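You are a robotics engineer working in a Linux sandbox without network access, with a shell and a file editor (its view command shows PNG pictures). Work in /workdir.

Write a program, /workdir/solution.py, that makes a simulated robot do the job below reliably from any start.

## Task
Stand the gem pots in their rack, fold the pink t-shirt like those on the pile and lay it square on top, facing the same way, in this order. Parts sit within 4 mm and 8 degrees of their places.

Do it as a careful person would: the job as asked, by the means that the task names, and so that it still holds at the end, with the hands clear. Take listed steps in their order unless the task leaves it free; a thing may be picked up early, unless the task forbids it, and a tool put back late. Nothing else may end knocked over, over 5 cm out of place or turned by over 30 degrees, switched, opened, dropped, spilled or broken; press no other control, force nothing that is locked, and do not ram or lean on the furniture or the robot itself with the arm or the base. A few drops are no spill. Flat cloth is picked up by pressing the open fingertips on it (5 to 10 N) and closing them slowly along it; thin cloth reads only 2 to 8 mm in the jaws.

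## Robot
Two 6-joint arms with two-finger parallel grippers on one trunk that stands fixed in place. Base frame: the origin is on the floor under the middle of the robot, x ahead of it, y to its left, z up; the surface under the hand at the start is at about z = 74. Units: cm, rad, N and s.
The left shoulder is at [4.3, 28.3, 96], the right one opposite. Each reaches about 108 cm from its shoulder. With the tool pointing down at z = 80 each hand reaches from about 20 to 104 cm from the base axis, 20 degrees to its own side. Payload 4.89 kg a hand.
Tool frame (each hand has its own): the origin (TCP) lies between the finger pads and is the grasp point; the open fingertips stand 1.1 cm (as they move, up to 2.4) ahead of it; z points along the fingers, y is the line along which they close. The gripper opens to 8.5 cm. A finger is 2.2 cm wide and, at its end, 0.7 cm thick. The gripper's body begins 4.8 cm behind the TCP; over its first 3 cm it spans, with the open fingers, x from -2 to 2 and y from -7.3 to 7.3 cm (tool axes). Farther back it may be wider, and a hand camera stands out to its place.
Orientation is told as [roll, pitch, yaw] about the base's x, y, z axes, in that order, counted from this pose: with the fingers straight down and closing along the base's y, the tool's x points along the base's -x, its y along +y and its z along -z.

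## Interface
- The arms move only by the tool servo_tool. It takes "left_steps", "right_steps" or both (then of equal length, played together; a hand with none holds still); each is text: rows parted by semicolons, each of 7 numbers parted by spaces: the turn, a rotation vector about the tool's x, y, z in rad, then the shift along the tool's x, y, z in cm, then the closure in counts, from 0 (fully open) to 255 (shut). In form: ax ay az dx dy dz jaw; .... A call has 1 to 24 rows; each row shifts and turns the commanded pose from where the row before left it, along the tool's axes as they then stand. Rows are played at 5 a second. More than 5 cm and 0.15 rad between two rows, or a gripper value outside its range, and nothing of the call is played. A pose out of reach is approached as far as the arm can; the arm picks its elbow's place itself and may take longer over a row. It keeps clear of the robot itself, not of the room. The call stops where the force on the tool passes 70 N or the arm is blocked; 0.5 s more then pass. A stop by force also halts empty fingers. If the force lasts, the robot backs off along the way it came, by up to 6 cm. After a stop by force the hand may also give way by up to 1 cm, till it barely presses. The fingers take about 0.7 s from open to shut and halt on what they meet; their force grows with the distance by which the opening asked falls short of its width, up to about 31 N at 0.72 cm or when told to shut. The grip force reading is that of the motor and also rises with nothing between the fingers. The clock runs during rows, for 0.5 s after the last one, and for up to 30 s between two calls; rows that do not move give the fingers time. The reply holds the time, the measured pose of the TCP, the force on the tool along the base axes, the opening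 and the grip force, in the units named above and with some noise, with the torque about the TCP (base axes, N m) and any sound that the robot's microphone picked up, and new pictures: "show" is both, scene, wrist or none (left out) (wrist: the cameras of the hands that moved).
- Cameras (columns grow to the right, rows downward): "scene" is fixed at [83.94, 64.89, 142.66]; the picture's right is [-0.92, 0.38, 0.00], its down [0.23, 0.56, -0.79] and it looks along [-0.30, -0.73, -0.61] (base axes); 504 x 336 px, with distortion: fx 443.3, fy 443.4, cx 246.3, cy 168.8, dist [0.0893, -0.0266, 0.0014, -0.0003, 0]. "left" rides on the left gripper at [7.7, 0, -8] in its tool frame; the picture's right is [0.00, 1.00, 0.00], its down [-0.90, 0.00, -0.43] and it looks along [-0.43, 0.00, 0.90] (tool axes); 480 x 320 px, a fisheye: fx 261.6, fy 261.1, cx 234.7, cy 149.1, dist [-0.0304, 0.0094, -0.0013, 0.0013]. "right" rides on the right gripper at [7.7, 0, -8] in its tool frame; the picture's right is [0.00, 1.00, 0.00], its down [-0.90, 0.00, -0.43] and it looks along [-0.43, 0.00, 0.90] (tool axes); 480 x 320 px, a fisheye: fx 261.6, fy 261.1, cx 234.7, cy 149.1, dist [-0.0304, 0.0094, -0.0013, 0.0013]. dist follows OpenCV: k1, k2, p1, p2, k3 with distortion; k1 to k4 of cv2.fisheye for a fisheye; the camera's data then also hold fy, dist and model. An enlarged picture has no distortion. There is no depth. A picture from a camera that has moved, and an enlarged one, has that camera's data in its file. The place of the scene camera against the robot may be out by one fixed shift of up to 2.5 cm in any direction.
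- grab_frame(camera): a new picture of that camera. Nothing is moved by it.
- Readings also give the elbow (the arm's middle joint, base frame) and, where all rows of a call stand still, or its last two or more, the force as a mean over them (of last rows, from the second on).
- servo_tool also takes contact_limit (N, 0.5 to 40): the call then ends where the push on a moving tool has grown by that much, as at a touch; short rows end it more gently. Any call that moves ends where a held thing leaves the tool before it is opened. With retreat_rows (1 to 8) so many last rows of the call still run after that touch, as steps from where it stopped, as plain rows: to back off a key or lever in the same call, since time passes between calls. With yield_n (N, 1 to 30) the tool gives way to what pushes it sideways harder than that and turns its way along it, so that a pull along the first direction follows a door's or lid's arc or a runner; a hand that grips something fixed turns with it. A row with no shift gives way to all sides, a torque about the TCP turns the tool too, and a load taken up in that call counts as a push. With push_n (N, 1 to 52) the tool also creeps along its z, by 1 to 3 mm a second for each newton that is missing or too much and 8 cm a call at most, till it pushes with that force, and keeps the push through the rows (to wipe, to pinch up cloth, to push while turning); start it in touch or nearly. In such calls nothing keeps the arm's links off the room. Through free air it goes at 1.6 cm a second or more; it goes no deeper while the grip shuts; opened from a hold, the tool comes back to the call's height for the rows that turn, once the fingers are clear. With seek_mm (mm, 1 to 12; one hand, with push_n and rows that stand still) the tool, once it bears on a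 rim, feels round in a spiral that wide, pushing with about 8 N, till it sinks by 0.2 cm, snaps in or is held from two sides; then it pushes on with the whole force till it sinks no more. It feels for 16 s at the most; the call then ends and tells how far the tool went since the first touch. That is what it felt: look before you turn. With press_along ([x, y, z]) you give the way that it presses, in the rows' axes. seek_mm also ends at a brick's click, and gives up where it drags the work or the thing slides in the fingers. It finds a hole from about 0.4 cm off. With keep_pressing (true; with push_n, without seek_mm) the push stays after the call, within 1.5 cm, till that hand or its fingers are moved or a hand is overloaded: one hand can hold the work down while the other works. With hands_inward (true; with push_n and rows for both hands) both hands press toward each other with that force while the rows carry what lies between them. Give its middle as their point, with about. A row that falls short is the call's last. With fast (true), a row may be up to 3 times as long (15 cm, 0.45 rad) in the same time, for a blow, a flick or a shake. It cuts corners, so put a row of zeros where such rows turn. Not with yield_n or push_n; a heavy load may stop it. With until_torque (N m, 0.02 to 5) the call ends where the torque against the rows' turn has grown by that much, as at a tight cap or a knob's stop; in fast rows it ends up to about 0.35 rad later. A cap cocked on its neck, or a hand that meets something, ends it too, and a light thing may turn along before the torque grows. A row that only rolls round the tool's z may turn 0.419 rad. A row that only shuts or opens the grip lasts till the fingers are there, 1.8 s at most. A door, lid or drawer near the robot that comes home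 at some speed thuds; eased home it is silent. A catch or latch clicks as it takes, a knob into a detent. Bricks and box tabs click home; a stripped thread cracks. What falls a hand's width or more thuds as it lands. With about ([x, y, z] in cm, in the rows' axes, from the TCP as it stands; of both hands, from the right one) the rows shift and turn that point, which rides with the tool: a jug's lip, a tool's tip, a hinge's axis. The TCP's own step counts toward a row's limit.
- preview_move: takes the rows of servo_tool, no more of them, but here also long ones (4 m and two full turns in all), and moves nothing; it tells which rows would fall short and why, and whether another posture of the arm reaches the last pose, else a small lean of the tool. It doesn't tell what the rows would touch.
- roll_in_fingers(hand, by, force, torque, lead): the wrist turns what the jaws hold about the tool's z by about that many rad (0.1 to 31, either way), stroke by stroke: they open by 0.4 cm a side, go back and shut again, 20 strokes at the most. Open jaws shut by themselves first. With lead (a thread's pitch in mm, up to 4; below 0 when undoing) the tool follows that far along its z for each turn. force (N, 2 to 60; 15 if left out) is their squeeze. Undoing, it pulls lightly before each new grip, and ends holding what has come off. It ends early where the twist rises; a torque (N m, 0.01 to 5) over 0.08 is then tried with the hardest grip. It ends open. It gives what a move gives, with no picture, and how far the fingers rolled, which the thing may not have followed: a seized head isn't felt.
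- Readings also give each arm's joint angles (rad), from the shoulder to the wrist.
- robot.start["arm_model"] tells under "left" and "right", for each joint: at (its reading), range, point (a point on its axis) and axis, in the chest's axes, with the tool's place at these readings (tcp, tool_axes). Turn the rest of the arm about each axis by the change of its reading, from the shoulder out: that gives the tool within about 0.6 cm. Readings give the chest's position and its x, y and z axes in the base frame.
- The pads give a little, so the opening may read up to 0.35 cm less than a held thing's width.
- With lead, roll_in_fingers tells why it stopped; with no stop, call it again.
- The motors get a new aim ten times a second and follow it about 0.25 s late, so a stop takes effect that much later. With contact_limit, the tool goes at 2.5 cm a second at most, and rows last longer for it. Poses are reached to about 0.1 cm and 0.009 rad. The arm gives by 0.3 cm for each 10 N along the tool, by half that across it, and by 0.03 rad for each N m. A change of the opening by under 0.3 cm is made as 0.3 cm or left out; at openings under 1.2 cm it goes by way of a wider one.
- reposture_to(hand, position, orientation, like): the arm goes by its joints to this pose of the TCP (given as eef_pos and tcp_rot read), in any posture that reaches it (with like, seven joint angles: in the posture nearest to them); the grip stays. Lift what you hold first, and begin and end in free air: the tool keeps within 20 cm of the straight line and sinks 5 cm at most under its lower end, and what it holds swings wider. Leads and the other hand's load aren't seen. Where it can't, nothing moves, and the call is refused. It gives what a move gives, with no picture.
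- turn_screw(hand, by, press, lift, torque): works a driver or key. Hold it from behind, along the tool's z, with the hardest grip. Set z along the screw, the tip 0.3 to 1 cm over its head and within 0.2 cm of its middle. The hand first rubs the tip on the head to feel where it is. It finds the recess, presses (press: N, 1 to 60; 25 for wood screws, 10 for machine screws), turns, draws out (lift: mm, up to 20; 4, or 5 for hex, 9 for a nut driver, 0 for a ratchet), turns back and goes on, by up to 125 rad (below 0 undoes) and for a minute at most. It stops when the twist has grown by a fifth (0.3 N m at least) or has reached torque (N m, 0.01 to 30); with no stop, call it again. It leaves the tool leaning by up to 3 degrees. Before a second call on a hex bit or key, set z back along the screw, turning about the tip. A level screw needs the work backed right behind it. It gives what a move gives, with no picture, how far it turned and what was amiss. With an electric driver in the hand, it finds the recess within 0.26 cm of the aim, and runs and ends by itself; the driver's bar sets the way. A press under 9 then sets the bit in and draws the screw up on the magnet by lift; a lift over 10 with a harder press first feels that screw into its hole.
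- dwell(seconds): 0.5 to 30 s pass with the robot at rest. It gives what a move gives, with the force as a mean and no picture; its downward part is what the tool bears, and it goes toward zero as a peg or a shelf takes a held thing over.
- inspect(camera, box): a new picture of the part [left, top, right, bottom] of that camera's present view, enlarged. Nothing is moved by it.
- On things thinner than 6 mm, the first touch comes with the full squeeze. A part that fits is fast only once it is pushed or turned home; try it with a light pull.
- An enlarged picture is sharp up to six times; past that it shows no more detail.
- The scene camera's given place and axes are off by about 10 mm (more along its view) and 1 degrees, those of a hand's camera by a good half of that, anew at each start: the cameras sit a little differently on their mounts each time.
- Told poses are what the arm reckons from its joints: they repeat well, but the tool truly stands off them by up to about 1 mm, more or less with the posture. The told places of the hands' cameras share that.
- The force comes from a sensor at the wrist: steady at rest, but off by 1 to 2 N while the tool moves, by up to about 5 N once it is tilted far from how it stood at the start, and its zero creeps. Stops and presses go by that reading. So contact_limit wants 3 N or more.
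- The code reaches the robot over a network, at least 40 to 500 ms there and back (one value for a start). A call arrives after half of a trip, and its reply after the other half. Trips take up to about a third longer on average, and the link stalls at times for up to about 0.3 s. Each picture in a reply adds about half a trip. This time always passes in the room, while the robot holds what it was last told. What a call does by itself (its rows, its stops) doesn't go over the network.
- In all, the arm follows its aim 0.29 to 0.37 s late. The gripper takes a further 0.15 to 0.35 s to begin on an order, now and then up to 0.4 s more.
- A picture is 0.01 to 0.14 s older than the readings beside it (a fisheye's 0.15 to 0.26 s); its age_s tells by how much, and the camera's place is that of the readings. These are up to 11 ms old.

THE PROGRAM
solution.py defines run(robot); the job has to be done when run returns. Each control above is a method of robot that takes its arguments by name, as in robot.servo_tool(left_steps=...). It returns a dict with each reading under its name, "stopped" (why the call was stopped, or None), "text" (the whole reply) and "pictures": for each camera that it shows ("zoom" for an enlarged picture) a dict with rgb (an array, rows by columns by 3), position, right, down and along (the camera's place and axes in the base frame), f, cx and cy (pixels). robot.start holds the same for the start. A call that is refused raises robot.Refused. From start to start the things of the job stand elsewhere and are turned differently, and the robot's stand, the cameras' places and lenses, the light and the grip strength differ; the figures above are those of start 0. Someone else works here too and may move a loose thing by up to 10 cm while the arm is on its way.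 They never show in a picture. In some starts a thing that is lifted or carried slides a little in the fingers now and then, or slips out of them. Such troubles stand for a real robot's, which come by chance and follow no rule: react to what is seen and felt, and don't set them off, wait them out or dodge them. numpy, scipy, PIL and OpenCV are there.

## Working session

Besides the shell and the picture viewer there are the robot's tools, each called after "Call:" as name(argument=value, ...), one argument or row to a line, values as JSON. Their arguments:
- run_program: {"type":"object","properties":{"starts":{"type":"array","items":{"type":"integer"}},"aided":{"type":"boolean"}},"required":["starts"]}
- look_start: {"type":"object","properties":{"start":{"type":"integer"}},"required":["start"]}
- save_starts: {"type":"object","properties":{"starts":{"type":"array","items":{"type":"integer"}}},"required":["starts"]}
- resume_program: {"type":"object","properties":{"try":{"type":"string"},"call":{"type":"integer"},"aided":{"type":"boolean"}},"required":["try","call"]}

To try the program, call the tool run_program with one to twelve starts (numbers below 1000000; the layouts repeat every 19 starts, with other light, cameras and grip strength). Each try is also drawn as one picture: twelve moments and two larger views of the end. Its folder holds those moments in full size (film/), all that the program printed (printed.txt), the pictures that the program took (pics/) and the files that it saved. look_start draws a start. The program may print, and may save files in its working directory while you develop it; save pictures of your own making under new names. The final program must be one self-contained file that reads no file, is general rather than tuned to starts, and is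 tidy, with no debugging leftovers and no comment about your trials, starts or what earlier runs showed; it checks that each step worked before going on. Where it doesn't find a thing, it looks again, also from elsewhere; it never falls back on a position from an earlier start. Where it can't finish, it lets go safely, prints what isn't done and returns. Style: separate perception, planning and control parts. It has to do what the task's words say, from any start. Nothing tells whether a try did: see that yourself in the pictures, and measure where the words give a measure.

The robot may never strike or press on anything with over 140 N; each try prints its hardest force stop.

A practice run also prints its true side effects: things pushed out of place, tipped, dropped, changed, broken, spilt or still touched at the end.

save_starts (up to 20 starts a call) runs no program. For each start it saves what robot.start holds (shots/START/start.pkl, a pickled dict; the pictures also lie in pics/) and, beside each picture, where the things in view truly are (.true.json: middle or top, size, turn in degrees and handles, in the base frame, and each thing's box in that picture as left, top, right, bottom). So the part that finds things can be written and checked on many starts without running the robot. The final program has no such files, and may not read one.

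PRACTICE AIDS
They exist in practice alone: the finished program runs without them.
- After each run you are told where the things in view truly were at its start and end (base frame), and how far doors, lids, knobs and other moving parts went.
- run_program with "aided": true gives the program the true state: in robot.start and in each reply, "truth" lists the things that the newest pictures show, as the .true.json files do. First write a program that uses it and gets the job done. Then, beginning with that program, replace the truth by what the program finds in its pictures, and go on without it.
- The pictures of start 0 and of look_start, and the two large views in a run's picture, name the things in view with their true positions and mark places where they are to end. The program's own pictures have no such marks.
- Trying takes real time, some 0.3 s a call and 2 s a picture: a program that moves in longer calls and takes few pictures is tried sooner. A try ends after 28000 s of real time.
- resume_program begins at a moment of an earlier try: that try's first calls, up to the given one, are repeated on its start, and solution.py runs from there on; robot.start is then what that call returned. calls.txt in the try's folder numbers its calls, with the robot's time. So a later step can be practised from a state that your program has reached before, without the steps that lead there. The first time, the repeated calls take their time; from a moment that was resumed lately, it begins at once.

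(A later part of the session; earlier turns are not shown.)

```bash
cd /workdir; cat src/e_control.py src/f_pots.py
```

```text
# ---------------------------------------------------------------------------- control

class Arms:
    """Both arms: turns poses into rows and keeps the newest readings."""

    def __init__(self, robot):
        self.robot, self.readings = robot, dict(robot.start)
        self.aims = {hand: self.pose(hand) for hand in HANDS}

    def pose(self, hand):
        axes = Rotation.from_euler("xyz", self.readings[hand + "_tcp_rot"]).as_matrix() @ FINGERS_DOWN
        return Pose(np.array(self.readings[hand + "_eef_pos"], float), axes, self.opening(hand))

    def tip(self, hand):
        return self.aims[hand].position + TIP * self.aims[hand].axes[:, 2]

    def force(self, hand):
        return np.array(self.readings[hand + "_force"], float)

    def opening(self, hand):
        return min(float(self.readings[hand + "_opening"]), FULL_OPENING)

    def offset(self, hands, shift=(0.0, 0.0, 0.0), opening=None):
        """The present aims, shifted or with another opening."""
        return {hand: Pose(self.aims[hand].position + shift, self.aims[hand].axes,
                           self.aims[hand].opening if opening is None else opening) for hand in hands}

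    def route(self, steps):
        """The poses of the hands that the steps move: now, and after each step."""
        poses = [{hand: self.aims[hand] for hand in HANDS if any(hand in step for step in steps)}]
        for step in steps:
            poses.append({**poses[-1], **step})
        return poses

    def play(self, steps, pace=4.5, rest=0, **options):
        """Move through steps ({hand: pose}) in straight lines; gives why it stopped, or None.

        A few poses on the way may be left out where the arms cannot get to them.
        """
        route = self.route(steps)
        ahead = [step for first, last in zip(route, route[1:]) for step in between(first, last, pace)]
        ahead, skips = ahead + route[-1:] * rest, 0
        while ahead and skips < 8:
            link = [{hand: self.aims[hand] for hand in ahead[0]}]
            link += between(link[0], ahead[0], pace)[:-1] if skips else []
            part = (link + ahead)[:25]
            reply = self.robot.servo_tool(**rows(part), **options)
            self.readings.update(reply)
            short = [int(number) for number in re.findall(r"out of reach[^:]*: row (\d+)", reply["text"])]
            played = min(short, default=len(part) - 1)
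            self.aims.update(part[played])
            if short or reply["stopped"]:
                self.aims.update({hand: self.pose(hand)._replace(opening=aim.opening)
                                  for hand, aim in part[played].items()})
            if reply["stopped"]:
                return reply["stopped"]
            ahead, skips = ahead[max(played + 1 - len(link), 1):], skips + bool(short)
        arrived = all(length(self.aims[hand].position - pose.position) < 4.0 for hand, pose in route[-1].items())
        return None if arrived else "a hand could not get to its place"

    def can(self, steps):
        """Whether the arms could go through the steps, as far as the robot foresees."""
        chosen = {0, 1, 2, *np.linspace(3, len(steps), 21).round().astype(int)}
        try:
            reply = self.robot.preview_move(**rows([pose for k, pose in enumerate(self.route(steps)) if k in chosen]))
        except self.robot.Refused:
            return False
        return "fall short" not in reply["text"]

    def move(self, steps, **options):
        """Like play, but nothing is expected to stop the move."""
        stopped = self.play(steps, **options)
        if stopped:
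            raise Trouble("a move was stopped: " + stopped)

    def arrive(self, steps, tolerance=0.6, **options):
        """Move, come to rest in free air, and make up for what the last step missed."""
        goal = steps[-1]
        for _ in range(3):
            self.move(steps, rest=2, **options)
            miss = 0.0
            for hand, pose in goal.items():
                reached = self.pose(hand)
                askew = length(Rotation.from_matrix(reached.axes.T @ pose.axes).as_rotvec())
                self.aims[hand] = Pose(reached.position, reached.axes if askew > 0.02 else pose.axes, pose.opening)
                miss = max(miss, length(reached.position - pose.position), 10.0 * (askew - 0.02))
            if miss < tolerance:
                return
            steps = [goal]
        if miss > tolerance + 1.0:
            raise Trouble("a hand could not get to its place")

    def make_way(self, hand):
        """The steps that take the other hand out of this one's way; crossed arms part first."""
        other = OTHER[hand]
        if length(self.aims[other].position - PARKED[other].position) < 3.0:
            return []
        return self.parking([{other: PARKED[other]}])

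    def parking(self, plain):
        """The plain steps if the arms can make them, else steps that park both hands in turn."""
        raised = {hand: reaching(hand, at_height(self.tip(hand), PARKED[hand].position[2]), *self.aims[hand][1:])
                  for hand in HANDS}
        in_turn = [[{hand: PARKED[hand]}, {OTHER[hand]: PARKED[OTHER[hand]]}] for hand in HANDS]
        ways = [plain, [PARKED], *in_turn, *([{hand: raised[hand]}, *way] for hand in HANDS for way in in_turn)]
        return next(filter(self.can, ways), plain)

    def rise(self, z):
        """Lift any fingertips that are below z."""
        low = {hand: z - self.tip(hand)[2] for hand in HANDS if self.tip(hand)[2] < z - 0.5}
        if low:
            self.play([{hand: reaching(hand, self.tip(hand) + UP * lift, *self.aims[hand][1:])
                        for hand, lift in low.items()}])

    def press(self, goal, force):
        """Go down to just over the goal, then on till each hand pushes with the force."""
        def above(height):
            return {hand: pose._replace(position=pose.position + UP * height) for hand, pose in goal.items()}

        self.arrive([above(2.5)])
        unloaded = {hand: self.force(hand)[2] for hand in goal}
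        heights = dict.fromkeys(goal, 2.5)
        for attempt in range(14):
            missing = {hand: force - (self.force(hand)[2] - unloaded[hand]) for hand in goal}
            if max(map(abs, missing.values())) < 0.3 * force:
                return
            for hand, lack in missing.items():
                free = lack > force - 1.0
                heights[hand] -= np.clip(heights[hand] - 0.2, 0.3, 1.2) if free else lack / 25.0
            if min(heights.values()) < -2.0:
                break
            self.move([{hand: above(heights[hand])[hand] for hand in goal}], rest=2)
        raise Trouble("the fingertips found nothing to press on")

    def sweep(self, steps, force, **options):
        """Press with a force at the first step, and go through the others at the depth found there."""
        self.press(steps[0], force)
        sunk = {hand: UP * (pose.position - self.aims[hand].position)[2] for hand, pose in steps[0].items()}
        self.move([{hand: pose._replace(position=pose.position - sunk[hand]) for hand, pose in step.items()}
                   for step in steps[1:]], rest=2, **options)

    def shut(self, hands):
        """Close the jaws slowly, giving way to the fingertips as they reach forward."""
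        start = self.offset(hands)
        self.move([{hand: Pose(pose.position + UP * 0.1 * share, pose.axes, pose.opening * (1.0 - share))
                    for hand, pose in start.items()} for share in (0.25, 0.5, 0.75, 1.0)], rest=1)


def between(first, last, pace):
    """Evenly spaced steps from one set of poses to another, short enough for rows."""
    turns = {hand: Rotation.from_matrix(first[hand].axes.T @ last[hand].axes).as_rotvec() for hand in first}
    count = max(max(length(last[hand].position - first[hand].position) / pace, length(turns[hand]) / 0.14)
                for hand in first)
    return [{hand: Pose((1 - share) * first[hand].position + share * last[hand].position,
                        first[hand].axes @ turn(turns[hand] * share),
                        (1 - share) * first[hand].opening + share * last[hand].opening) for hand in first}
            for share in np.linspace(0.0, 1.0, max(int(np.ceil(count)), 1) + 1)[1:]]


def rows(poses):
    """The robot's rows that lead through a list of {hand: pose}."""
    return {hand + "_steps": ";".join(row(first[hand], last[hand]) for first, last in zip(poses, poses[1:]))
            for hand in poses[0]}


def row(first, last):
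    numbers = (*Rotation.from_matrix(first.axes.T @ last.axes).as_rotvec(),
               *(first.axes.T @ (last.position - first.position)))
    closure = int(np.clip(round(255 * (1.0 - last.opening / FULL_OPENING)), 0, 255))
    return " ".join("%.5f" % number for number in numbers) + " %d" % closure


class Eyes:
    """The hands' cameras, with what has been learnt about their mounts and colours."""

    def __init__(self, arms):
        self.arms = arms
        self.mounts = {hand: np.zeros(6) for hand in HANDS}
        self.woods = {hand: np.zeros(3) for hand in HANDS}

    def develop(self, hand, picture):
        return View(picture, self.mounts[hand], self.woods[hand])

    def view(self, hand, point, radius):
        """An enlarged view of a disc round a point, from where the hand is."""
        lens, pose = self.arms.robot.start["pictures"][hand], self.arms.pose(hand)
        ring = point + at_height(radius * heading(np.linspace(0.0, 2 * np.pi, 24)).T, 0.0)
        in_tool = (ring - pose.position) @ pose.axes - CAMERA_AT
        down, right, along = (in_tool @ turn([0.0, -CAMERA_TILT, 0.0])).T * [[-1], [1], [1]]
        aside = np.hypot(right, down) + 1e-9
        pixels = np.array([right, down]) * lens["f"] * np.arctan2(aside, along) / aside
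        size = np.array(np.shape(lens["rgb"])[1::-1])
        low = np.clip(pixels.min(axis=1) + (lens["cx"], lens["cy"]), 0, size - 60)
        high = np.clip(pixels.max(axis=1) + (lens["cx"], lens["cy"]), low + 60, size)
        reply = self.arms.robot.inspect(camera=hand, box=[int(v) for v in (*low, *high)])
        return self.develop(hand, reply["pictures"]["zoom"])

    def look(self, hand, point, radius, height, alone=True, **attitude):
        """Bring a camera over a point and view the disc round it."""
        opening = self.arms.aims[hand].opening and FULL_OPENING
        pose = looking(hand, point, height, opening, **attitude)
        self.arms.arrive((self.arms.make_way(hand) if alone else []) + [{hand: pose}], tolerance=5.0)
        return self.view(hand, point, radius)


# -------------------------------------------------------------------------------- job

SAFE_HEIGHT = 11.0              # of the fingertips over the table, between actions
LID_GRIP = 0.7                  # of the TCP over the middle of a lid


class Workplace:
    """The robot and what it knows of the table."""

    def __init__(self, robot):
        self.arms = Arms(robot)
        self.eyes = Eyes(self.arms)
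        self.room = Room(NOMINAL_TABLE, None, None, None, None, None)

    def on_table(self, xy, height=0.0):
        return at_height(xy, self.room.z + height)

    def nearer_hand(self, xy):
        return min(HANDS, key=lambda hand: distance_from_base(hand, xy))

    def overviews(self):
        """Wide views of the table, as (hand, middle, view); later ones look from elsewhere."""
        for ahead, aside in ((0.0, 0.0), (16.0, -10.0), (-12.0, 12.0)):
            middles = {hand: np.array([62.0 + ahead, 3.0 + SIDE[hand] * (25.0 + aside)]) for hand in HANDS}
            self.arms.arrive([{hand: looking(hand, self.on_table(middles[hand] - (4.0, 0.0)), 56.0, FULL_OPENING)
                               for hand in HANDS}], tolerance=5.0)
            yield [(hand, middles[hand], self.eyes.view(hand, self.on_table(middles[hand]), 45.0))
                   for hand in HANDS]

    def lids_in(self, views):
        """The places of the lids in several views, each once."""
        places = []
        for _, middle, view in views:
            for lid in find_lids(view, middle, 48.0, self.room.z + LID_MIDDLE):
                if all(length(lid.xy - place) > 3.5 for place in places):
                    places.append(lid.xy)
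        return places

    def survey(self):
        """Find the table's edges, the rack and the pile; gives the pots' places."""
        pots, found = [], dict(near=None, far=None, left=None, rack=None, pile=None)
        for number, views in enumerate(self.overviews()):
            if number == 0:
                for hand, middle, view in views:
                    self.eyes.woods[hand] = wood_tone(view.plan(middle * (1.0, 0.6), 22.0, self.room.z, 2))
                views = [(hand, middle, self.eyes.develop(hand, view.picture)) for hand, middle, view in views]
            pots = max(pots, self.lids_in(views), key=len)
            for hand, middle, view in views:
                seen = dict(zip(found, find_table(view.plan(middle, 55.0, self.room.z, 2)))) if hand == "left" else {}
                seen["rack"] = find_rack(view, middle, 40.0, self.room.z + RACK_HEIGHT)
                seen["pile"] = find_pile(view, middle, 45.0, self.room.z + PILE_HEIGHT)
                found.update({name: thing for name, thing in seen.items() if thing is not None})
            if len(pots) >= len(WELLS) and all(thing is not None for thing in found.values()):
                break
        missing = [name for name, thing in found.items() if thing is None] + ([] if pots else ["pots"])
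        if missing:
            raise Trouble("could not find: " + ", ".join(missing))
        self.room = self.room._replace(**found)
        return pots

    def calibrate(self, pots):
        """Learn the cameras' mounting errors by viewing the lids from several sides."""
        middle, sightings = self.on_table(np.median(pots, axis=0), LID_MIDDLE), []
        lids = np.array([self.on_table(pot, LID_MIDDLE + WELL_FLOOR * (
            box_distance(self.room.rack, RACK_HALF, pot) < 0.0)) for pot in pots])
        for hand in HANDS:
            for yaw, height, lean in ((0.0, 44.0, -0.25), (1.3, 26.0, -0.1), (-1.3, 26.0, -0.4)):
                view = self.eyes.look(hand, middle, 16.0, height, yaw=yaw, lean=lean)
                for lid in find_lids(view, middle[:2], 25.0, middle[2], free=True):
                    gaps = length(lids[:, :2] - lid.xy)
                    if lid.round and gaps.min() < 3.0:
                        sightings.append((hand, view, gaps.argmin(), view.local(at_height(lid.xy, lid.z))))
        self.eyes.mounts, lids = calibrate(sightings, lids)
        return list(lids[:, :2])

    def let_go(self):
        """Put down whatever the hands hold where they are, and lift them clear."""
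        arms = self.arms
        for hand in HANDS:
            if arms.aims[hand].opening == 0.0 and arms.opening(hand) > 2.0:
                drop = arms.tip(hand)[2] - self.room.z - 1.0
                arms.play([arms.offset([hand], -UP * drop)], pace=1.0, contact_limit=5.0)
        arms.play([arms.offset(HANDS, opening=5.5)], rest=2)
        arms.rise(self.room.z + SAFE_HEIGHT)

    def withdraw(self):
        self.let_go()
        self.arms.play(self.arms.parking([PARKED]), rest=2)


class PotJob:
    """Stands the pots in the rack."""

    def __init__(self, place, pots):
        self.place, self.arms, self.eyes = place, place.arms, place.eyes
        self.loose, self.seated, self.spots = list(pots), [], list(pots)

    def run(self):
        for _ in range(10):
            try:
                empty = self.inspect_rack()
                if not empty:
                    return
                self.move_pot(empty)
            except MISHAPS as trouble:
                print("Pots:", trouble)
                self.place.let_go()
                self.loose = []
        if self.inspect_rack():
            raise Trouble("not all pots stand in the rack")

    def locate_rack(self, hand):
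        """Look at the rack, from higher up if it has gone; gives the view."""
        place, top = self.place, self.place.room.z + RACK_HEIGHT
        for radius, height, yaw in ((12.0, 23.0, 0.0), (24.0, 36.0, 0.0), (12.0, 23.0, 0.6),
                                    (32.0, 46.0, -0.6), (12.0, 23.0, 0.0)):
            origin = place.room.rack.origin
            view = self.eyes.look(hand, at_height(origin, top), radius, height, yaw=yaw)
            if self.update_rack(find_rack(view, origin, radius, top)) and radius < 20.0:
                return view
        raise Trouble("the rack is not to be seen")

    def update_rack(self, rack):
        """Take in a new sighting of the rack, keeping the order of its wells."""
        if rack is not None:
            before = self.place.room.rack.angle
            rack = rack._replace(angle=before + wrap(2 * (rack.angle - before)) / 2)
            self.place.room = self.place.room._replace(rack=rack)
        return rack is not None

    def inspect_rack(self):
        """The numbers of the wells with no pot standing in them."""
        view = self.locate_rack(self.place.nearer_hand(self.place.room.rack.origin))
        room = self.place.room
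        wells, z = wells_of(room.rack), room.z + WELL_FLOOR + LID_MIDDLE
        lids = find_lids(view, room.rack.origin, 15.0, z, free=True)
        self.seated = [lid.xy for lid in lids
                       if lid.round and length(wells - lid.xy).min() < 0.45 and lid.z < z + 0.4]
        astray = [lid.xy for lid in lids if box_distance(room.rack, RACK_HALF, lid.xy) < 1.0]
        self.loose = self.unseated(astray) + self.unseated(self.loose, astray)
        return [number for number, well in enumerate(wells)
                if all(length(well - pot) > 1.0 for pot in self.seated)]

    def unseated(self, pots, known=()):
        return [pot for pot in pots if all(length(pot - other) > 2.5 for other in [*self.seated, *known])]

    def move_pot(self, empty):
        if not self.loose:
            for views in self.place.overviews():
                self.loose = self.unseated(self.place.lids_in(views))
                if self.loose:
                    break
            else:
                raise Trouble("no loose pot is to be seen")
        pot = self.loose.pop(0)
        wells = wells_of(self.place.room.rack)
        free = [number for number in empty if all(length(wells[number] - other) > 4.2 for other in self.loose)]
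        number = min(free or empty, key=lambda number: length(wells[number] - pot))
        self.insert(number, *self.pick(pot, wells[number]))

    def sight_pot(self, view, pot, radius):
        """The lid of the loose pot nearest to where one was, or None."""
        lids = find_lids(view, pot, radius, self.place.room.z + LID_MIDDLE, free=True)
        lids = [lid for lid in lids if lid.round and self.unseated([lid.xy], self.loose)]
        return min(lids, key=lambda lid: length(lid.xy - pot), default=None)

    def pick(self, pot, well):
        """Take a pot by its lid, following it if it has been moved."""
        arms, place = self.arms, self.place
        for _ in range(7):
            hand, lean, yaw, well_yaw = plan_pot(place.room, pot, well, self.loose + self.seated)
            axes = fingers_down(yaw, lean)
            arms.arrive(arms.make_way(hand) + [{hand: Pose(place.on_table(pot, 12.0), axes, 7.0)}])
            view = self.eyes.view(hand, place.on_table(pot, LID_MIDDLE), 5.0)
            lid = self.sight_pot(view, pot, 7.0)
            if lid is not None and length(lid.xy - pot) < 1.5:
                grip = at_height(lid.xy, max(lid.z, place.room.z + LID_MIDDLE) + LID_GRIP)
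                arms.arrive([{hand: Pose(grip + UP * 3.0, axes, 7.0)}], tolerance=0.2)
                arms.move([{hand: Pose(grip, axes, 7.0)}], pace=1.0, contact_limit=6.0)
                arms.move([arms.offset([hand], opening=0.0)], rest=1)
                self.check_grip(hand)
                arms.move([arms.offset([hand], UP * 6.0)], pace=2.5)
                self.check_grip(hand)
                return hand, well_yaw, lean
            if lid is None:
                view = self.eyes.look(hand, place.on_table(pot), 18.0, 36.0)
                lid = self.sight_pot(view, pot, 20.0)
            moved = lid is not None and length(lid.xy - pot) >= 1.5
            pot = lid.xy if moved else self.stand_up(hand, view, pot)
        raise Trouble("a pot could not be picked up")

    def stand_up(self, hand, view, pot):
        """Set a pot that lies or leans on its base, where one stood at first; gives that spot."""
        arms, place = self.arms, self.place
        lids = self.unseated([lid.xy for lid in find_lids(view, pot, 20.0, place.room.z + POT_MIDDLE)], self.loose)
        pot = min(lids, key=lambda lid: length(lid - pot), default=pot)
        middle = place.on_table(pot, POT_MIDDLE)
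        fallen = find_fallen_pot(self.eyes.look(hand, middle, 8.0, 26.0), pot, middle[2])
        if fallen is None:
            raise Trouble("a pot is no longer where it was")
        spot = max(self.spots, key=lambda spot: min([free_space(place.room, spot)]
                                                    + [length(spot - other) - 3.0 for other in self.loose]))
        for hand, *poses in plan_righting(place.room, fallen, spot):
            grip, rest = ([{hand: pose._replace(position=pose.position + UP * height, opening=opening)}
                           for height in (9.0, 4.0, 0.0)] for pose, opening in zip(poses, (7.0, 0.0)))
            if arms.can(grip + rest):
                break
        else:
            raise Trouble("a fallen pot is out of reach")
        arms.arrive(arms.make_way(hand) + grip[:1])
        arms.play(grip[1:], pace=1.0, contact_limit=6.0)
        arms.move([arms.offset([hand], opening=0.0)], rest=1)
        self.check_grip(hand)
        arms.arrive([arms.offset([hand], UP * 7.0)] + rest[:2], pace=3.0)
        arms.play(rest[2:], pace=0.4, contact_limit=3.5)
        arms.move([arms.offset([hand], opening=6.0)], rest=2)
        arms.move([arms.offset([hand], UP * 9.0)], pace=2.5)
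        return spot

    def check_grip(self, hand):
        if abs(self.arms.opening(hand) - 2 * LID_RADIUS) > 0.8:
            raise Trouble("no pot is between the fingers")

    def aim_at_well(self, number, hand, yaw, lean):
        """Where the TCP is once the held pot stands in a well; one camera pose shows both."""
        arms, z = self.arms, self.place.room.z
        for _ in range(3):
            before = self.place.room.rack
            well = wells_of(before)[number]
            over = at_height(well + peering(lean) * heading(yaw), z + 12.0)
            arms.arrive([{hand: Pose(over, fingers_down(yaw, lean), 0.0)}], pace=3.5)
            self.check_grip(hand)
            view = self.eyes.view(hand, at_height((well + before.origin) / 2, z + RACK_HEIGHT), 12.0)
            rack = fit_rack(view, before, z + RACK_HEIGHT)
            if rack is not None and length(rack.origin - before.origin) < 1.0:
                self.update_rack(rack)
                break
            self.locate_rack(hand)
        tcp = arms.pose(hand).position
        held = tcp - UP * LID_GRIP
        lid = fit_lid(self.eyes.view(hand, held, 3.0), held[:2], held[2], free=True)
        if lid is not None and lid.round and length(at_height(lid.xy, lid.z) - held) < 2.0:
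            held = at_height(lid.xy, lid.z)
        return at_height(wells_of(self.place.room.rack)[number], z + WELL_FLOOR + LID_MIDDLE) + tcp - held

    def insert(self, number, hand, yaw, lean):
        """Lower the held pot into a well, trying round about if it meets the rim."""
        arms, axes = self.arms, fingers_down(yaw, lean)
        home = self.aim_at_well(number, hand, yaw, lean)
        depth = RACK_HEIGHT - WELL_FLOOR
        arms.arrive([{hand: Pose(home + UP * 5.5, axes, 0.0)}])
        ring = [radius * heading(angle) for radius in (0.25, 0.5) for angle in np.arange(6) * 2.1 + np.arange(6) // 3]
        for aside in [np.zeros(2)] + ring:
            aim = home + at_height(aside, 0.0)
            arms.arrive([{hand: Pose(aim + UP * (depth + 0.6), axes, 0.0)}], tolerance=0.07, pace=2.0)
            self.check_grip(hand)
            arms.play([{hand: Pose(aim - UP * 0.6, axes, 0.0)}], pace=0.25, contact_limit=3.5)
            if arms.pose(hand).position[2] < home[2] + depth / 2:
                break
            arms.move([arms.offset([hand], UP * 0.6)])
        arms.move([arms.offset([hand], opening=5.2)], rest=1)
        arms.move([arms.offset([hand], UP * 8.0)], pace=2.5)
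```

```bash
cd /workdir; cat src/g_shirt.py
```

```text
HEM_MISFIT = 0.65               # of a hem that lies straight
THICK_BITE = 0.38               # the least opening with more than one pleat in the jaws
HEM_END = 7.8                   # from the collar to where the halving fold lets go


class ShirtJob:
    """Spreads the shirt face down, folds its sides in and lays it, halved, on the pile."""

    def __init__(self, place):
        self.place, self.arms, self.eyes = place, place.arms, place.eyes
        self.middle = np.array([place.room.near + 24.0, place.room.left - 32.0])
        self.tried, self.released, self.on_pile = [], [], False

    @property
    def room(self):
        return self.place.room

    def run(self):
        for attempt in range(5):
            try:
                self.clear_pile()
                self.stack(*self.halve(*self.fold_sides(*self.spread())))
                self.square_up(leeway=0.2 * attempt)
                return
            except MISHAPS as trouble:
                self.recover(trouble)
        raise Trouble("the shirt does not lie folded on the pile")

    # Looking.

    def measure_pile(self):
        pile, top = self.room.pile, self.room.z + PILE_HEIGHT
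        for radius, height in ((17.0, 38.0), (28.0, 50.0)):
            view = self.eyes.look("right", at_height(pile.frame.origin, top), radius, height, lean=-0.25)
            seen = find_pile(view, pile.frame.origin, radius + 4.0, top)
            if seen is not None:
                self.place.room = self.room._replace(pile=seen)
                return

    def see(self, thickness=0.6):
        """The whole shirt from above; follows it, and searches the table if it is gone."""
        z, cloth = self.room.z + thickness, None
        for radius, height in ((33.0, 50.0), (40.0, 56.0), (40.0, 56.0)):
            view = self.eyes.look("left", at_height(self.middle - (3.0, 0.0), z), radius, height)
            cloth = find_cloth(view, self.middle, radius + 12.0, z) or self.search()
            self.middle = (cloth.outline.min(axis=0) + cloth.outline.max(axis=0)) / 2
            if cloth.whole:
                break
        return cloth

    def see_on_pile(self):
        origin, z = self.room.pile.frame.origin, self.room.z + PILE_HEIGHT + 1.5
        for radius, height in ((19.0, 42.0), (30.0, 52.0)):
            cloth = find_cloth(self.eyes.look("right", at_height(origin, z), radius, height, lean=-0.25),
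                               origin, radius + 5.0, z)
            if cloth is not None and cloth.whole:
                break
        return cloth

    def search(self):
        for views in self.place.overviews():
            seen = [find_cloth(view, middle, 55.0, self.room.z) for _, middle, view in views]
            if any(seen):
                return max(filter(None, seen), key=lambda cloth: cloth.area)._replace(whole=False)
        raise Trouble("the shirt is not to be seen")

    # Handling cloth.

    def choose(self, sharings, sequel, level=0.0):
        """The best way to pinch from which the arms can also make the moves that follow, or None."""
        z = self.room.z + level
        for pinches in ways_to_pinch(sharings, z):
            if self.arms.can([pinch_poses(pinches, z + height, 4.0) for height in (SAFE_HEIGHT, 0.0)]
                             + sequel(pinches)):
                return pinches
        return None

    def pinch(self, pinches, opening=4.0, level=0.0):
        """Press the open fingertips on the cloth and close them along it."""
        if pinches is None:
            raise Trouble("a part of the shirt is out of reach")
        self.arms.move([pinch_poses(pinches, self.room.z + level + SAFE_HEIGHT, opening)])
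        self.arms.press(pinch_poses(pinches, self.room.z + level, opening), 6.5)
        self.arms.shut(pinches)
        self.check_hold(pinches)

    def carry(self, hold, stations, rest=1):
        self.arms.move(carrying(hold, stations), rest=rest)
        self.check_hold(hold.offsets)

    def check_hold(self, hands):
        if any(self.arms.opening(hand) < 0.12 for hand in hands):
            raise Trouble("there is no cloth between the fingers")

    def release(self, hands, direction, opening=2.5, wipe=3.0, lift=0.4):
        """Open the jaws, brush the pinched edge flat, and lift the hands."""
        arms, stroke = self.arms, at_height(direction * wipe, lift)
        arms.move([arms.offset(hands, opening=opening)], rest=1)
        arms.move([{hand: reaching(hand, arms.tip(hand) + stroke, *arms.aims[hand][1:]) for hand in hands}], pace=1.5)
        arms.rise(arms.tip(next(iter(hands)))[2] + SAFE_HEIGHT)

    def attempt(self, action, *arguments):
        """Do an action whose outcome the next look will tell."""
        try:
            action(*arguments)
        except Trouble as trouble:
            self.recover(trouble)

    def recover(self, trouble):
        """Tell what went wrong; cloth that still hangs from the hands is laid down in the open."""
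        print("Shirt:", trouble)
        arms, z = self.arms, self.room.z
        tips = {hand: arms.tip(hand) for hand in HANDS if arms.aims[hand].opening == 0.0}
        if any(tip[2] > z + 20.0 and arms.opening(hand) > 0.12 for hand, tip in tips.items()):
            goal, middle = place_for_opening(self.room), np.mean(list(tips.values()), axis=0)
            stops = [at_height(middle, z + CARRY_HEIGHT), at_height(goal.out((10.0, 0.0)), z + CARRY_HEIGHT),
                     at_height(goal.out((30.0, 0.0)), z + 6.0)]
            arms.play([{hand: reaching(hand, tip - middle + stop, *arms.aims[hand][1:]) for hand, tip in tips.items()}
                       for stop in stops])
            self.middle = goal.out((20.0, 0.0))
        self.place.let_go()

    def tauten(self, hold, frame, widest):
        """Move the hands apart till the cloth between them pulls."""
        def pull():
            return (self.arms.force("right") - self.arms.force("left"))[:2] @ frame.axes[1] / 2

        top = self.room.z + CARRY_HEIGHT
        self.arms.move([hold.poses(frame, top)], rest=3)
        slack = pull()
        while pull() - slack < 1.8 and hold.width < widest:
            hold = hold.widened(1.5)
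            self.arms.move([hold.poses(frame, top)], rest=2)
        return hold.widened(-0.5)

    # Spreading.

    def spread(self):
        """Lay the shirt out again and again till it lies flat and face down."""
        lays = []
        for _ in range(14):
            cloth = self.see()
            guess, misfit = find_hem(cloth)
            flat = lies_flat(cloth, guess) if misfit < 2 * HEM_MISFIT else None
            face_up = is_face_up(cloth)
            untucked = cloth.area > 0.93 * SHIRT_AREA or lays.count("hem") > 3
            if flat and untucked and not face_up and self.handy(flat):
                return cloth, flat
            released, self.released = self.released, []
            try:
                if ((flat or misfit < HEM_MISFIT) and lays[-3:] != ["hem"] * 3
                        and self.lay_by_hem(cloth, flat or guess, face_up)):
                    lays.append("hem")
                elif released and lays[-2:] != ["corners"] * 2 and self.lay_by_corners(cloth, released):
                    lays.append("corners")
                else:
                    lays.append("ends")
                    self.lay_by_ends(cloth)
            except Trouble as trouble:
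                self.recover(trouble)
        raise Trouble("the shirt would not lie flat")

    def handy(self, frame):
        """Whether a flat shirt can be folded where it lies."""
        body = frame.out(along_outline(rectangle(0.0, SHIRT_LENGTH, HALF_BODY), 2.0))
        return (abs(wrap(frame.angle)) < 0.7 and free_space(self.room, body).min() > 0.5
                and distance_from_base("left", body).max() < EASY_REACH + 5.0
                and distance_from_base("right", frame.out((4.0, -7.0))) < EASY_REACH
                and distance_from_base("right", frame.out((SHIRT_LENGTH, -7.0))) < EASY_REACH + 10.0)

    def draw_out(self, hand, spot, distance, level=0.0):
        """Lift the shirt at a spot with one hand and draw it over the table; gives its run."""
        z, run = self.room.z, place_for_dragging(self.room)
        hold = Hold({hand: 0.0}, {hand: -np.pi / 2}, {hand: 0.0})

        def dragging(pinches):
            start = Frame(*pinches[hand].xy, pinches[hand].yaw + np.pi / 2)
            return lifting(start, run, z, level), laying(run, distance, z, 47.0 - distance)

        self.arms.move(self.arms.make_way(hand))
        pinches = self.choose([{hand: spot}], lambda way: carrying(hold, sum(dragging(way), [])), level)
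        self.pinch(pinches, level=level)
        self.middle = run.out((distance / 2, 0.0))
        for stations in dragging(pinches):
            self.carry(hold, stations, rest=5)
        return run

    def lay_by_ends(self, cloth):
        """Draw the shirt out by one tip, take its far end too, and lay it down between them."""
        tip = first_tip(find_tips(cloth), cloth.middle, self.tried, place_for_dragging(self.room).origin)
        self.tried = [tip.xy]
        z, run = self.room.z, self.draw_out("left", bite(tip, 2.2), 44.0)
        first = {"left": Pinch(run.out((44.0, 0.0)), run.angle - np.pi / 2, 0.0)}
        view = self.eyes.look("right", at_height(run.out((6.0, 0.0)), z + 0.6), 22.0, 38.0, alone=False)
        trail = find_cloth(view, run.out((10.0, 0.0)), 30.0, z + 0.6)
        if trail is None:
            raise Trouble("the shirt did not follow the hand")
        tip = tip_at(trail, trail.outline[length(trail.outline - first["left"].xy).argmax()])
        goal = place_for_opening(self.room)
        second = self.choose([{"right": bite(tip, 1.3)}], lambda way: self.spreading({**first, **way}, goal, 36.0))
        self.pinch(second, opening=3.4)
        self.lay({**first, **second}, goal, 36.0, 3.0, 50.0)

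    def lay_by_corners(self, cloth, released):
        """Lay the shirt down by two neighbouring corners, if the last lay has shown such."""
        tips, goal = neighbouring_tips(find_tips(cloth), released), place_for_opening(self.room)
        pinches = tips and self.choose(either_way([bite(tip, 1.6) for tip in tips]),
                                       lambda way: self.spreading(way, goal, 36.0))
        if pinches:
            self.pinch(pinches)
            self.lay(pinches, goal, 36.0, 3.0, 50.0)
        return bool(pinches)

    def lay_by_hem(self, cloth, frame, face_up):
        """Lift the shirt by the corners of its hem, if the hands can, and lay it down again."""
        spots = []
        # It lands face down if the left hand has the side that is on the left when it lies so.
        for side in (-1.0, 1.0) if face_up else (1.0, -1.0):
            aim = frame.out((SHIRT_LENGTH + 2.0, side * (HALF_BODY + 2.0)))
            corner = cloth.outline[length(cloth.outline - aim).argmin()]
            spots.append((corner - frame.axes.T @ (1.2, side * 1.8), frame.axes[0]))
        for sharing, place in zip(either_way(spots), (place_for_folding, place_for_turning)):
            goal = shifted(place(self.room), -2.0)
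            pinches = self.choose([sharing], lambda way: self.spreading(way, goal, SHIRT_LENGTH))
            if pinches:
                self.pinch(pinches)
                self.lay(pinches, goal, SHIRT_LENGTH, 1.0, 2 * HALF_BODY)
                return True
        return False

    def spreading(self, pinches, goal, run):
        """The poses of a lay, to try it out beforehand."""
        hold, start = hold_of(pinches)
        return carrying(hold, lifting(start, shifted(goal, 10.0), self.room.z) + laying(goal, run, self.room.z, 1.0))

    def lay(self, pinches, goal, run, end_height, widest):
        """Lift the shirt, stretch it between the hands and lay it down along a frame."""
        hold, start = hold_of(pinches)
        z, above, hold = self.room.z, shifted(goal, 10.0), hold.widened(-2.0)
        self.carry(hold, lifting(start, above, z))
        hold = self.tauten(hold, above, widest)
        stations = laying(goal, run, z, end_height)
        self.carry(hold, [(above, z + CARRY_HEIGHT, 0.0), stations[0]], rest=5)
        self.middle = goal.out((run / 2, 0.0))
        self.carry(hold, stations)
        self.tried = self.released = [self.arms.tip(hand)[:2] for hand in HANDS]
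        self.release(HANDS, goal.axes[0])

    # Folding.

    def fold_sides(self, cloth, frame):
        """Fold both sides in over the back, till nothing stands out past the creases."""
        half = self.room.pile.half[1]
        # Each fold draws the shirt a little toward its own side, and the sleeve draws its crease inward.
        for side, slack in ((-1.0, 1.15), (1.0, 0.35)):
            crease = Frame(*frame.out((0.0, side * (half + slack))), frame.angle - side * (np.pi / 2 + 0.022))
            for attempt in range(5):
                spots = standing_out(cloth, frame, side, half + 2.2)
                if not spots:
                    break
                if attempt == 4:
                    raise Trouble("a side of the shirt will not stay folded")
                self.attempt(self.fold_over, crease, spots, 3.0, 3.6, 0.13)
                cloth = self.see()
        return cloth, frame

    def fold_over(self, crease, points, opening, rise, bunching=0.0):
        """Carry points over a crease: together if both hands reach, else the first of them."""
        def arc(way):
            return folding_arc(way, crease, self.room.z, rise, bunching)

        spots = [(point, crease.axes[0]) for point in points]
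        pinches = self.choose(either_way(spots), arc) if len(spots) == 2 else None
        if pinches is None:
            hand = self.place.nearer_hand(points[0])
            self.arms.move(self.arms.make_way(hand))
            pinches = self.choose([{hand: spots[0]}], arc)
        self.pinch(pinches, opening)
        self.arms.move(arc(pinches))
        self.release(pinches, crease.axes[0])

    def halve(self, cloth, frame):
        """Fold the strip's hem up to just short of its shoulders; gives also how far it lags behind its aim."""
        for _ in range(3):
            strip = fit_packet(cloth.outline, frame.angle)
            if strip.half[0] < SHIRT_LENGTH / 2 - 2.0 or strip.half[1] > self.room.pile.half[1] + 3.0:
                break
            crease = shifted(strip.frame, (HEM_END - 1.5 - FOLD_ALLOWANCE) / 2)
            self.attempt(self.fold_over, crease._replace(angle=crease.angle + np.pi),
                         end_points(cloth.outline, strip, 1.0) - 1.5 * strip.frame.axes[0], 3.2, 3.0)
            cloth = self.see(1.5)
            packet = fit_packet(cloth.outline, strip.frame.angle)
            if np.all(np.abs(packet.half - self.room.pile.half - (0.8, 0.4)) < 1.5):
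                return cloth, packet, 1.6 * (2 * packet.half[0] - strip.half[0] - 0.85)
        raise Trouble("the shirt did not fold in half")

    # Stacking.

    def stack(self, cloth, packet, lag):
        """Lift the packet by its collar end and lay it, face up, on the pile."""
        self.measure_pile()
        for depth in (1.8, 2.4, 3.0, 2.1):
            shoulders = end_points(cloth.outline, packet, -1.0)
            station = packet.frame.into(shoulders)[:, 0].max() + depth
            hold, lift, lay = self.scoop(packet, station, np.clip(3.1 + lag, 2.2, 5.2))
            if min(map(self.arms.opening, HANDS)) > THICK_BITE:
                self.arms.move(carrying(hold, lift[:2]), rest=1)
                if not any(self.left_behind(hand, packet.frame, point) for hand, point in zip(HANDS, shoulders)):
                    break
                self.arms.move(carrying(hold, lift[1::-1]))
            self.release(HANDS, -packet.frame.axes[0], 3.0, 1.5, 1.2)
            cloth = self.see(1.5)
            packet = fit_packet(cloth.outline, packet.frame.angle)
        else:
            raise Trouble("the fingers do not get hold of the whole packet")
        self.on_pile = True
        self.carry(hold, lift[1:], rest=6)
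        self.carry(hold, lay)
        self.release(HANDS, self.room.pile.frame.axes[0], 4.0, 7.0, 0.0)
        brush = [{"right": pose} for pose in brushing(self.room.pile, self.room.z)]
        self.arms.move(self.arms.make_way("right") + brush[:2])
        self.arms.move(brush[2:], pace=1.5)

    def scoop(self, packet, station, inward):
        """Pinch shoulders and hem together at a station along the packet; gives the hold and its way."""
        def stacking(way):
            hold, start = hold_of(way)
            return (scooping(hold, start, z, inward), hold,
                    *onto_pile(start, packet.half[0] - station - 2.2, self.room.pile, z))

        def sequel(way):
            closing, hold, lift, lay = stacking(way)
            return closing[-1:] + carrying(hold, lift + lay)

        z, apart = self.room.z, max(packet.half[1] - 2.4, 6.4)
        sharing = {hand: (packet.frame.out((station, SIDE[hand] * apart)), packet.frame.axes[0]) for hand in HANDS}
        pinches = self.choose([sharing], sequel)
        if pinches is None:
            raise Trouble("the folded shirt cannot be brought to the pile")
        closing, *carriage = stacking(pinches)
        self.arms.move([pinch_poses(pinches, z + SAFE_HEIGHT, SCOOP_SWEEP + inward)])
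        self.arms.sweep(closing, 6.5)
        return carriage

    def left_behind(self, hand, frame, shoulder):
        """Whether a lifted hand has missed its shoulder, which then still lies on the table."""
        z, spot = self.room.z + 0.4, shoulder - 1.8 * SIDE[hand] * frame.axes[1]
        plan = self.eyes.view(hand, at_height(spot, z), 8.0).plan(spot, 1.0, z, 10)
        return self.arms.opening(hand) < 0.12 or plan.pink().mean() > 0.25

    def square_up(self, leeway):
        """Stroke the packet into line with the pile, which also smooths it, and check it."""
        pile = self.room.pile
        for stroke in range(5):
            cloth = self.see_on_pile()
            if cloth is None:
                raise Trouble("the shirt is not on the pile")
            packet = fit_packet(cloth.outline, pile.frame.angle)
            near_enough = misplacement(packet, pile) < 1.0 + 0.25 * stroke
            if near_enough or stroke == 4 or np.abs(packet.half - pile.half).max() > 2.5:
                break
            self.slide(*stroke_between(packet, pile, smoothing=stroke == 0))
        flaw = flaw_of(cloth, packet, pile, leeway)
        if flaw:
            raise Trouble("the shirt on the pile " + flaw)

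    def slide(self, start, goal):
        """Press shut fingertips lightly on the packet and carry them from one frame to another."""
        arms, top = self.arms, self.room.z + PILE_HEIGHT + 1.0
        arms.move([STROKING.poses(start, top + SAFE_HEIGHT)])
        arms.sweep([STROKING.poses(start, top), STROKING.poses(goal, top)], 3.6, pace=0.8)
        arms.rise(top + SAFE_HEIGHT)

    def clear_pile(self):
        """Take the shirt off the pile again if an earlier attempt has left it there."""
        cloth = self.see_on_pile() if self.on_pile else None
        if cloth is not None:
            points = cloth.plan.grid[morph(cloth.mask, cv2.MORPH_ERODE, 2.0 * cloth.plan.scale)]
            depths = -box_distance(*self.room.pile, points)
            if len(points) and depths.max() > 2.5:
                spot = (points[depths.argmax()], self.room.pile.frame.axes[0])
                self.release(["right"], self.draw_out("right", spot, 38.0, PILE_HEIGHT + 0.4).axes[0], 4.0)
        self.on_pile = False


def run(robot):
    place = Workplace(robot)
    undone = ["standing the pots in the rack", "folding the shirt onto the pile"]
    try:
        pots = PotJob(place, place.calibrate(place.survey()))
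        pots.run()
        undone.pop(0)
        ShirtJob(place).run()
        undone = ["seeing that the pots still stand in the rack"]
        pots.run()
    except (*MISHAPS, robot.Refused) as trouble:
        print("Not done: %s (%s)." % (" and ".join(undone), trouble))
    place.withdraw()
```

```bash
cd /workdir; cat src/z_dev.py dev/build.sh dev/sum.sh dev/state.py dev/ed.py; ls runs | tail -30
```

```text
# ---- dev harness
import builtins, pickle, time, traceback, os
np.set_printoptions(precision=2, suppress=True, linewidth=220)
_S = dict(n=0, arms=None, t0=time.time(), depth=0)
def print(*a):
    with open('log.txt', 'a') as f:
        builtins.print('%5.0f %5.0f' % (_S['arms'].readings['time_s'] if _S['arms'] else 0, time.time() - _S['t0']) + ' ' * _S['depth'], *a, file=f)
def _f(v):
    if isinstance(v, (Cloth,)): return 'Cloth(a=%.0f whole=%s)' % (v.area, v.whole)
    if isinstance(v, (View, Plan, Workplace, Arms, Eyes, ShirtJob, PotJob, Room)): return ''
    if isinstance(v, Pose): return 'P%s' % v.position
    if isinstance(v, dict): return '{' + ' '.join('%s:%s' % (str(k)[0], _f(x)) for k, x in v.items()) + '}'
    if isinstance(v, (tuple, list)): return '(' + ' '.join(_f(x) for x in v[:6]) + ')'
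    if isinstance(v, (float, np.floating)): return '%.2f' % v
    return str(v).replace('\n', '')[:90]
def _st():
    r = _S['arms'].readings
    return ' | '.join('%s F%s o%.2f' % (np.round(r[h + '_eef_pos'], 2).tolist(), r[h + '_force'], r[h + '_opening']) for h in HANDS)
def _trace(owner, name, state=False, enter=False):
    old = owner[name] if isinstance(owner, dict) else getattr(owner, name)
    def new(*a, **k):
        if enter: print('>', name, _f(a))
        _S['depth'] += 1
        try: out = old(*a, **k)
        finally: _S['depth'] -= 1
        if not enter or out is not None or state: print('<', name, '' if enter else _f(a) if not state and name != 'choose' else '', '=', _f(out), _st() if state else '')
        return out
    if isinstance(owner, dict): owner[name] = new
    else: setattr(owner, name, new)
def _image(plan, wood):
    t = plan.tone + wood
    im = np.exp(np.dstack([t[..., 1] + t[..., 2], t[..., 2], t[..., 0] + t[..., 2]]))
    return np.ascontiguousarray(np.clip(im * 105 / np.exp(wood[2]) * 0.8, 0, 255).astype(np.uint8))
_find_cloth = find_cloth
def find_cloth(view, centre, half, z):
    c = _find_cloth(view, centre, half, z); _S['n'] += 1
    plan = view.plan(centre, 32 if half > 25 else 20, z, 7 if half > 25 else 11.2); im = _image(plan, view.wood)
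    pickle.dump((view.picture, view.position, view.axes, view.wood, centre, half, z), open('c%02d.pkl' % _S['n'], 'wb'))
    _S['im'] = (plan, im); _save()
    return c
def _save():
    im = _S['im'][1].copy(); cv2.putText(im, '%s c%d' % (os.path.basename(os.getcwd()), _S['n']), (3, 14), 0, 0.5, (0, 255, 255), 1, cv2.LINE_AA)
    cv2.imwrite('c%02d.png' % _S['n'], im)
def _mark(points, colour, r=3):
    plan, im = _S['im']
    for p in points: cv2.circle(im, tuple(int(round(v)) for v in plan.to_pixels(p)), r, colour, -1)
    _save()
_pinch = ShirtJob.pinch
def _p(self, pinches, *a, **k):
    for h, p in (pinches or {}).items():
        d = heading(p.yaw + np.pi / 2) * 2
        if 'im' in _S: _mark([p.xy + d, p.xy - d], (255, 255, 0) if h == 'left' else (0, 255, 0), 2)
    return _pinch(self, pinches, *a, **k)
ShirtJob.pinch = _p
_play = Arms.play
def _pl(self, *a, **k):
    if time.time() - _S['t0'] > LIMIT: raise TimeoutError('dev limit')
    out = _play(self, *a, **k)
    if out: print('STOP', out[:40] if 'contact_limit' in k else out, _st())
    return out
Arms.play = _pl
_init = Arms.__init__
class _R:
    def __init__(self, robot): self.r = robot
    def __getattr__(self, n): return getattr(self.r, n)
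    def servo_tool(self, **k):
        out = self.r.servo_tool(**k); t = out['text']
        for w in ('thud', 'short', 'click', 'seek', 'felt', 'slid', 'sank'):
            if w in t: print('TEXT', [l[:200] for l in t.split('\n') if w in l]); break
        return out
def _i(self, robot): _init(self, _R(robot)); _S['arms'] = self
Arms.__init__ = _i
G = globals()
_fl = fit_lid
def fit_lid(view, xy, z, free):
    out = _fl(view, xy, z, free)
    if free and out and (z > 77.5): print('lid', _f(out), 'dz %.2f' % (out.z - z), 'dxy', out.xy - xy if z > 80 else '')
    return out
for n in ('misplacement', 'collar_offset', 'flaw_of', 'find_hem', 'lies_flat', 'is_face_up', 'find_fallen_pot', 'plan_pot', 'place_for_folding', 'place_for_opening', 'place_for_dragging'): _trace(G, n)
for n in ('survey', 'calibrate'): _trace(Workplace, n)
for n in ('inspect_rack', 'sight_pot', 'aim_at_well'): _trace(PotJob, n)
for n in ('pick', 'insert'): _trace(PotJob, n, state=True)
for n in ('lay_by_ends', 'lay_by_corners', 'lay_by_hem', 'fold_over', 'stack', 'draw_out'): _trace(ShirtJob, n, enter=True)
for n in ('tauten',): _trace(ShirtJob, n, state=True)
for n in ('shut', 'press'): _trace(Arms, n, state=True)
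_inspect_rack = PotJob.inspect_rack
def _ir(self):
    out = _inspect_rack(self); w = wells_of(self.place.room.rack)
    print('rack', _f(self.place.room.rack), 'seated err', [np.round(p - w[length(w - p).argmin()], 2).tolist() for p in self.seated]); return out
PotJob.inspect_rack = _ir
LIMIT = 3600
_can = Arms.can
def _c(self, steps):
    out = _can(self, steps)
    if not out: print('cannot', _f(steps[min(1, len(steps) - 1)]))
    return out
Arms.can = _c
_trace(ShirtJob, 'choose'); _trace(ShirtJob, 'left_behind'); _trace(G, 'fit_packet') if 0 else 0
_mp = ShirtJob.run
def _m(self):
    r = self.room; _S['pile'] = r.pile
    print('STATE', repr(dict(room=[r.z, r.near, r.far, r.left, list(r.rack), list(r.pile.frame), list(r.pile.half)], mounts={h: list(self.eyes.mounts[h].round(4)) for h in HANDS}, woods={h: list(self.eyes.woods[h].round(3)) for h in HANDS})).replace('np.float64', '').replace('np.float32', ''))
    _mp(self)
ShirtJob.run = _m
def truth(job):
    for t in job.arms.robot.grab_frame(camera='right').get('truth', []):
        if 'pink' in t['name']: print('TRUTH', *[t[k] for k in ('centre', 'corners', 'top_z', 'neck')])
_sop = ShirtJob.see_on_pile
def _s(self):
    c = _sop(self); pile = self.room.pile
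    _mark(pile.frame.out(along_outline(box_corners(pile.half), 1.0)), (0, 255, 255), 1)
    if c is not None:
        k = fit_packet(c.outline, pile.frame.angle)
        print('ONPILE off', pile.frame.into(k.frame.origin), 'ang %.1f' % np.degrees(k.frame.angle - pile.frame.angle), 'size', 2 * k.half, 'fill %.2f' % (c.area / 4 / np.prod(k.half)))
    return c
ShirtJob.see_on_pile = _s
_gp = ShirtJob.scoop
def _g(self, packet, station, inward):
    print('PACKET', 2 * packet.half, 'station %.2f inward %.2f' % (station, inward))
    out = _gp(self, packet, station, inward); print('scooped', _st()); return out
ShirtJob.scoop = _g
_lb = ShirtJob.left_behind
def _l(self, hand, frame, shoulder):
    keep = self.eyes.view
    def view(*a):
        v = keep(*a); _S['k'] = _S.get('k', 0) + 1
        pickle.dump((v.picture, v.position, v.axes, v.wood, shoulder, frame.angle, 74.4), open('lb%d_%s.pkl' % (_S['k'], hand), 'wb')); return v
    self.eyes.view = view
    try: return _lb(self, hand, frame, shoulder)
    finally: del self.eyes.view
ShirtJob.left_behind = _l
_trace(PotJob, 'stand_up', state=True)
def restore(robot, st):
    robot.start['pictures'] = {h: robot.grab_frame(camera=h)['pictures'][h] for h in HANDS}
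    place = Workplace(robot); z, near, far, left, rack, pile, half = st['room']
    place.room = Room(z, near, far, left, Frame(*rack), Packet(Frame(*pile), np.array(half)))
    place.eyes.mounts = {h: np.array(v) for h, v in st['mounts'].items()}; place.eyes.woods = {h: np.array(v) for h, v in st['woods'].items()}
    return ShirtJob(place)
_run = run
def run(robot):
    try: DEV(robot) if 'DEV' in G else _run(robot)
    except Exception: print(traceback.format_exc())
    try:
        p = robot.start['pictures']['scene'] if 'scene' in robot.start['pictures'] else robot.grab_frame(camera='scene')['pictures']['scene']
        c = np.array([*_S['pile'].frame.origin, 78.0]) - p['position']
        u, v = (p['f'] * (c @ p[k]) / (c @ p['along']) + p[o] for k, o in (('right', 'cx'), ('down', 'cy')))
        u, v = np.clip(u, 66, 437), np.clip(v, 44, 291)
        cv2.imwrite('end.png', robot.inspect(camera='scene', box=[int(u - 66), int(v - 44), int(u + 66), int(v + 44)])['pictures']['zoom']['rgb'][..., ::-1])
    except Exception: pass
    try:
        for t in robot.grab_frame(camera='scene').get('truth', []):
            if 'pink' in t['name'] or 'green' in t['name']: print('TRUTH', *[t.get(k, '') for k in ('centre', 'yaw', 'corners', 'top_z', 'neck')])
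    except Exception: pass
    print('END')
def relief(job, name):
    pile = job.room.pile; z = job.room.z; centre = pile.frame.origin
    views = [job.eyes.look('right', at_height(pile.frame.out((2.0, v)), z + 5), 19.0, 36.0, lean=-0.25) for v in (-5.0, 5.0)]
    levels = np.arange(z + 2.0, z + 11.0, 0.2)
    def texture(view, z):
        light = view.plan(centre, 14.0, z, 10).light
        light = light - cv2.GaussianBlur(light, (0, 0), 3)
        return light / np.sqrt(cv2.GaussianBlur(light ** 2, (0, 0), 4) + 1e-5)
    scores = np.array([cv2.GaussianBlur(texture(views[0], z) * texture(views[1], z), (0, 0), 5) for z in levels])
    h = levels[scores.argmax(axis=0)]; plan = views[0].plan(centre, 14.0, z + 5.5, 10)
    col = cv2.applyColorMap(np.clip((h - z - 3) / 7 * 255, 0, 255).astype(np.uint8), cv2.COLORMAP_TURBO); col[scores.max(axis=0) < 0.25] = 0
    im = np.vstack([_image(plan, views[0].wood), col]); cv2.putText(im, os.path.basename(os.getcwd())[-2:] + ' ' + name, (3, 14), 0, 0.5, (0, 255, 255), 1, cv2.LINE_AA)
    cv2.imwrite('r_%s.png' % name, im)
    us = np.arange(-10, 11, 2.0)
    for v in (-6.0, 0.0, 6.0): print('relief', name, v, plan.sample(h, pile.frame.out([(u, v) for u in us])).astype(float).round(1) - z)
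#!/bin/bash
# usage: build.sh [final | dev [extra.py]]
cd /workdir
cat src/[a-y]_*.py > solution.py
if [ "$1" != final ]; then cat src/z_dev.py $2 >> solution.py; fi
python3 -c "exec(open('solution.py').read())" && wc -l solution.py
#!/bin/bash
# usage: sum.sh run_prefix -> one compact story per start
for d in /workdir/runs/$1*; do echo "== $(basename $d)"; python3 - $d <<'P'
import sys,re
out=[]
for l in open(sys.argv[1]+'/log.txt'):
    m=re.match(r'\s*(\d+)\s+(\d+)\s+(.*)',l)
    if not m:
        if 'Error' in l: out.append(l.strip()[:80])
        continue
    t=m.group(3)
    if t.startswith('> lay_by'): out.append(t.split()[1][7:])
    elif re.match(r'< lay_by.* = False',t): out[-1]+='(no)'
    elif t.startswith('> fold_over'): out.append('H' if t.endswith('3.00)') else 'F')
    elif t.startswith('> stack'): out.append('stack')
    elif t.startswith('< lies_flat') and 'None' not in t.split('=')[-1]: out.append('FLAT')
    elif t.startswith(('Shirt:','Pots:','Not done')): out.append('['+t[:110]+']')
    elif t.startswith('< left_behind') and 'True' in t: out.append('LEFT')
    elif t.startswith('ONPILE'): out.append(re.sub(r' +',' ',t[7:]))
    elif t.startswith('END'): out.append('END %s/%s'%m.group(1,2))
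print(' '.join(out))
P
done
import sys,re
t=open('/workdir/runs/%s/log.txt'%sys.argv[1]).read()
l=[l for l in t.split('\n') if 'STATE' in l][0]; st=eval(l[l.index('STATE')+6:])
m=re.search(r'misplacement .*\]\) \(\((.*?)\) \[(.*?)\]\)\) =',t)
if m: st['room'][5]=[float(v) for v in m.group(1).split()]; st['room'][6]=[float(v) for v in m.group(2).split()]
print('ST =',st)
def edit(p, *pairs):
    p='/workdir/src/'+p
    s=open(p).read()
    for a,b in pairs:
        if isinstance(a,tuple):
            i=s.index(a[0]); j=s.index(a[1],i) if a[1] else len(s); s=s[:i]+b+s[j:]
        else:
            assert s.count(a)==1,(p,a,s.count(a)); s=s.replace(a,b)
    open(p,'w').write(s)
040_start71
040_start72
040_start73
041_start64
042_start64
043_start100
043_start101
043_start102
043_start103
043_start104
043_start105
043_start106
043_start107
043_start108
043_start109
043_start110
043_start111
044_start112
044_start113
044_start114
044_start115
044_start116
044_start117
044_start118
044_start119
044_start120
044_start125
044_start126
044_start130
045_start125
```

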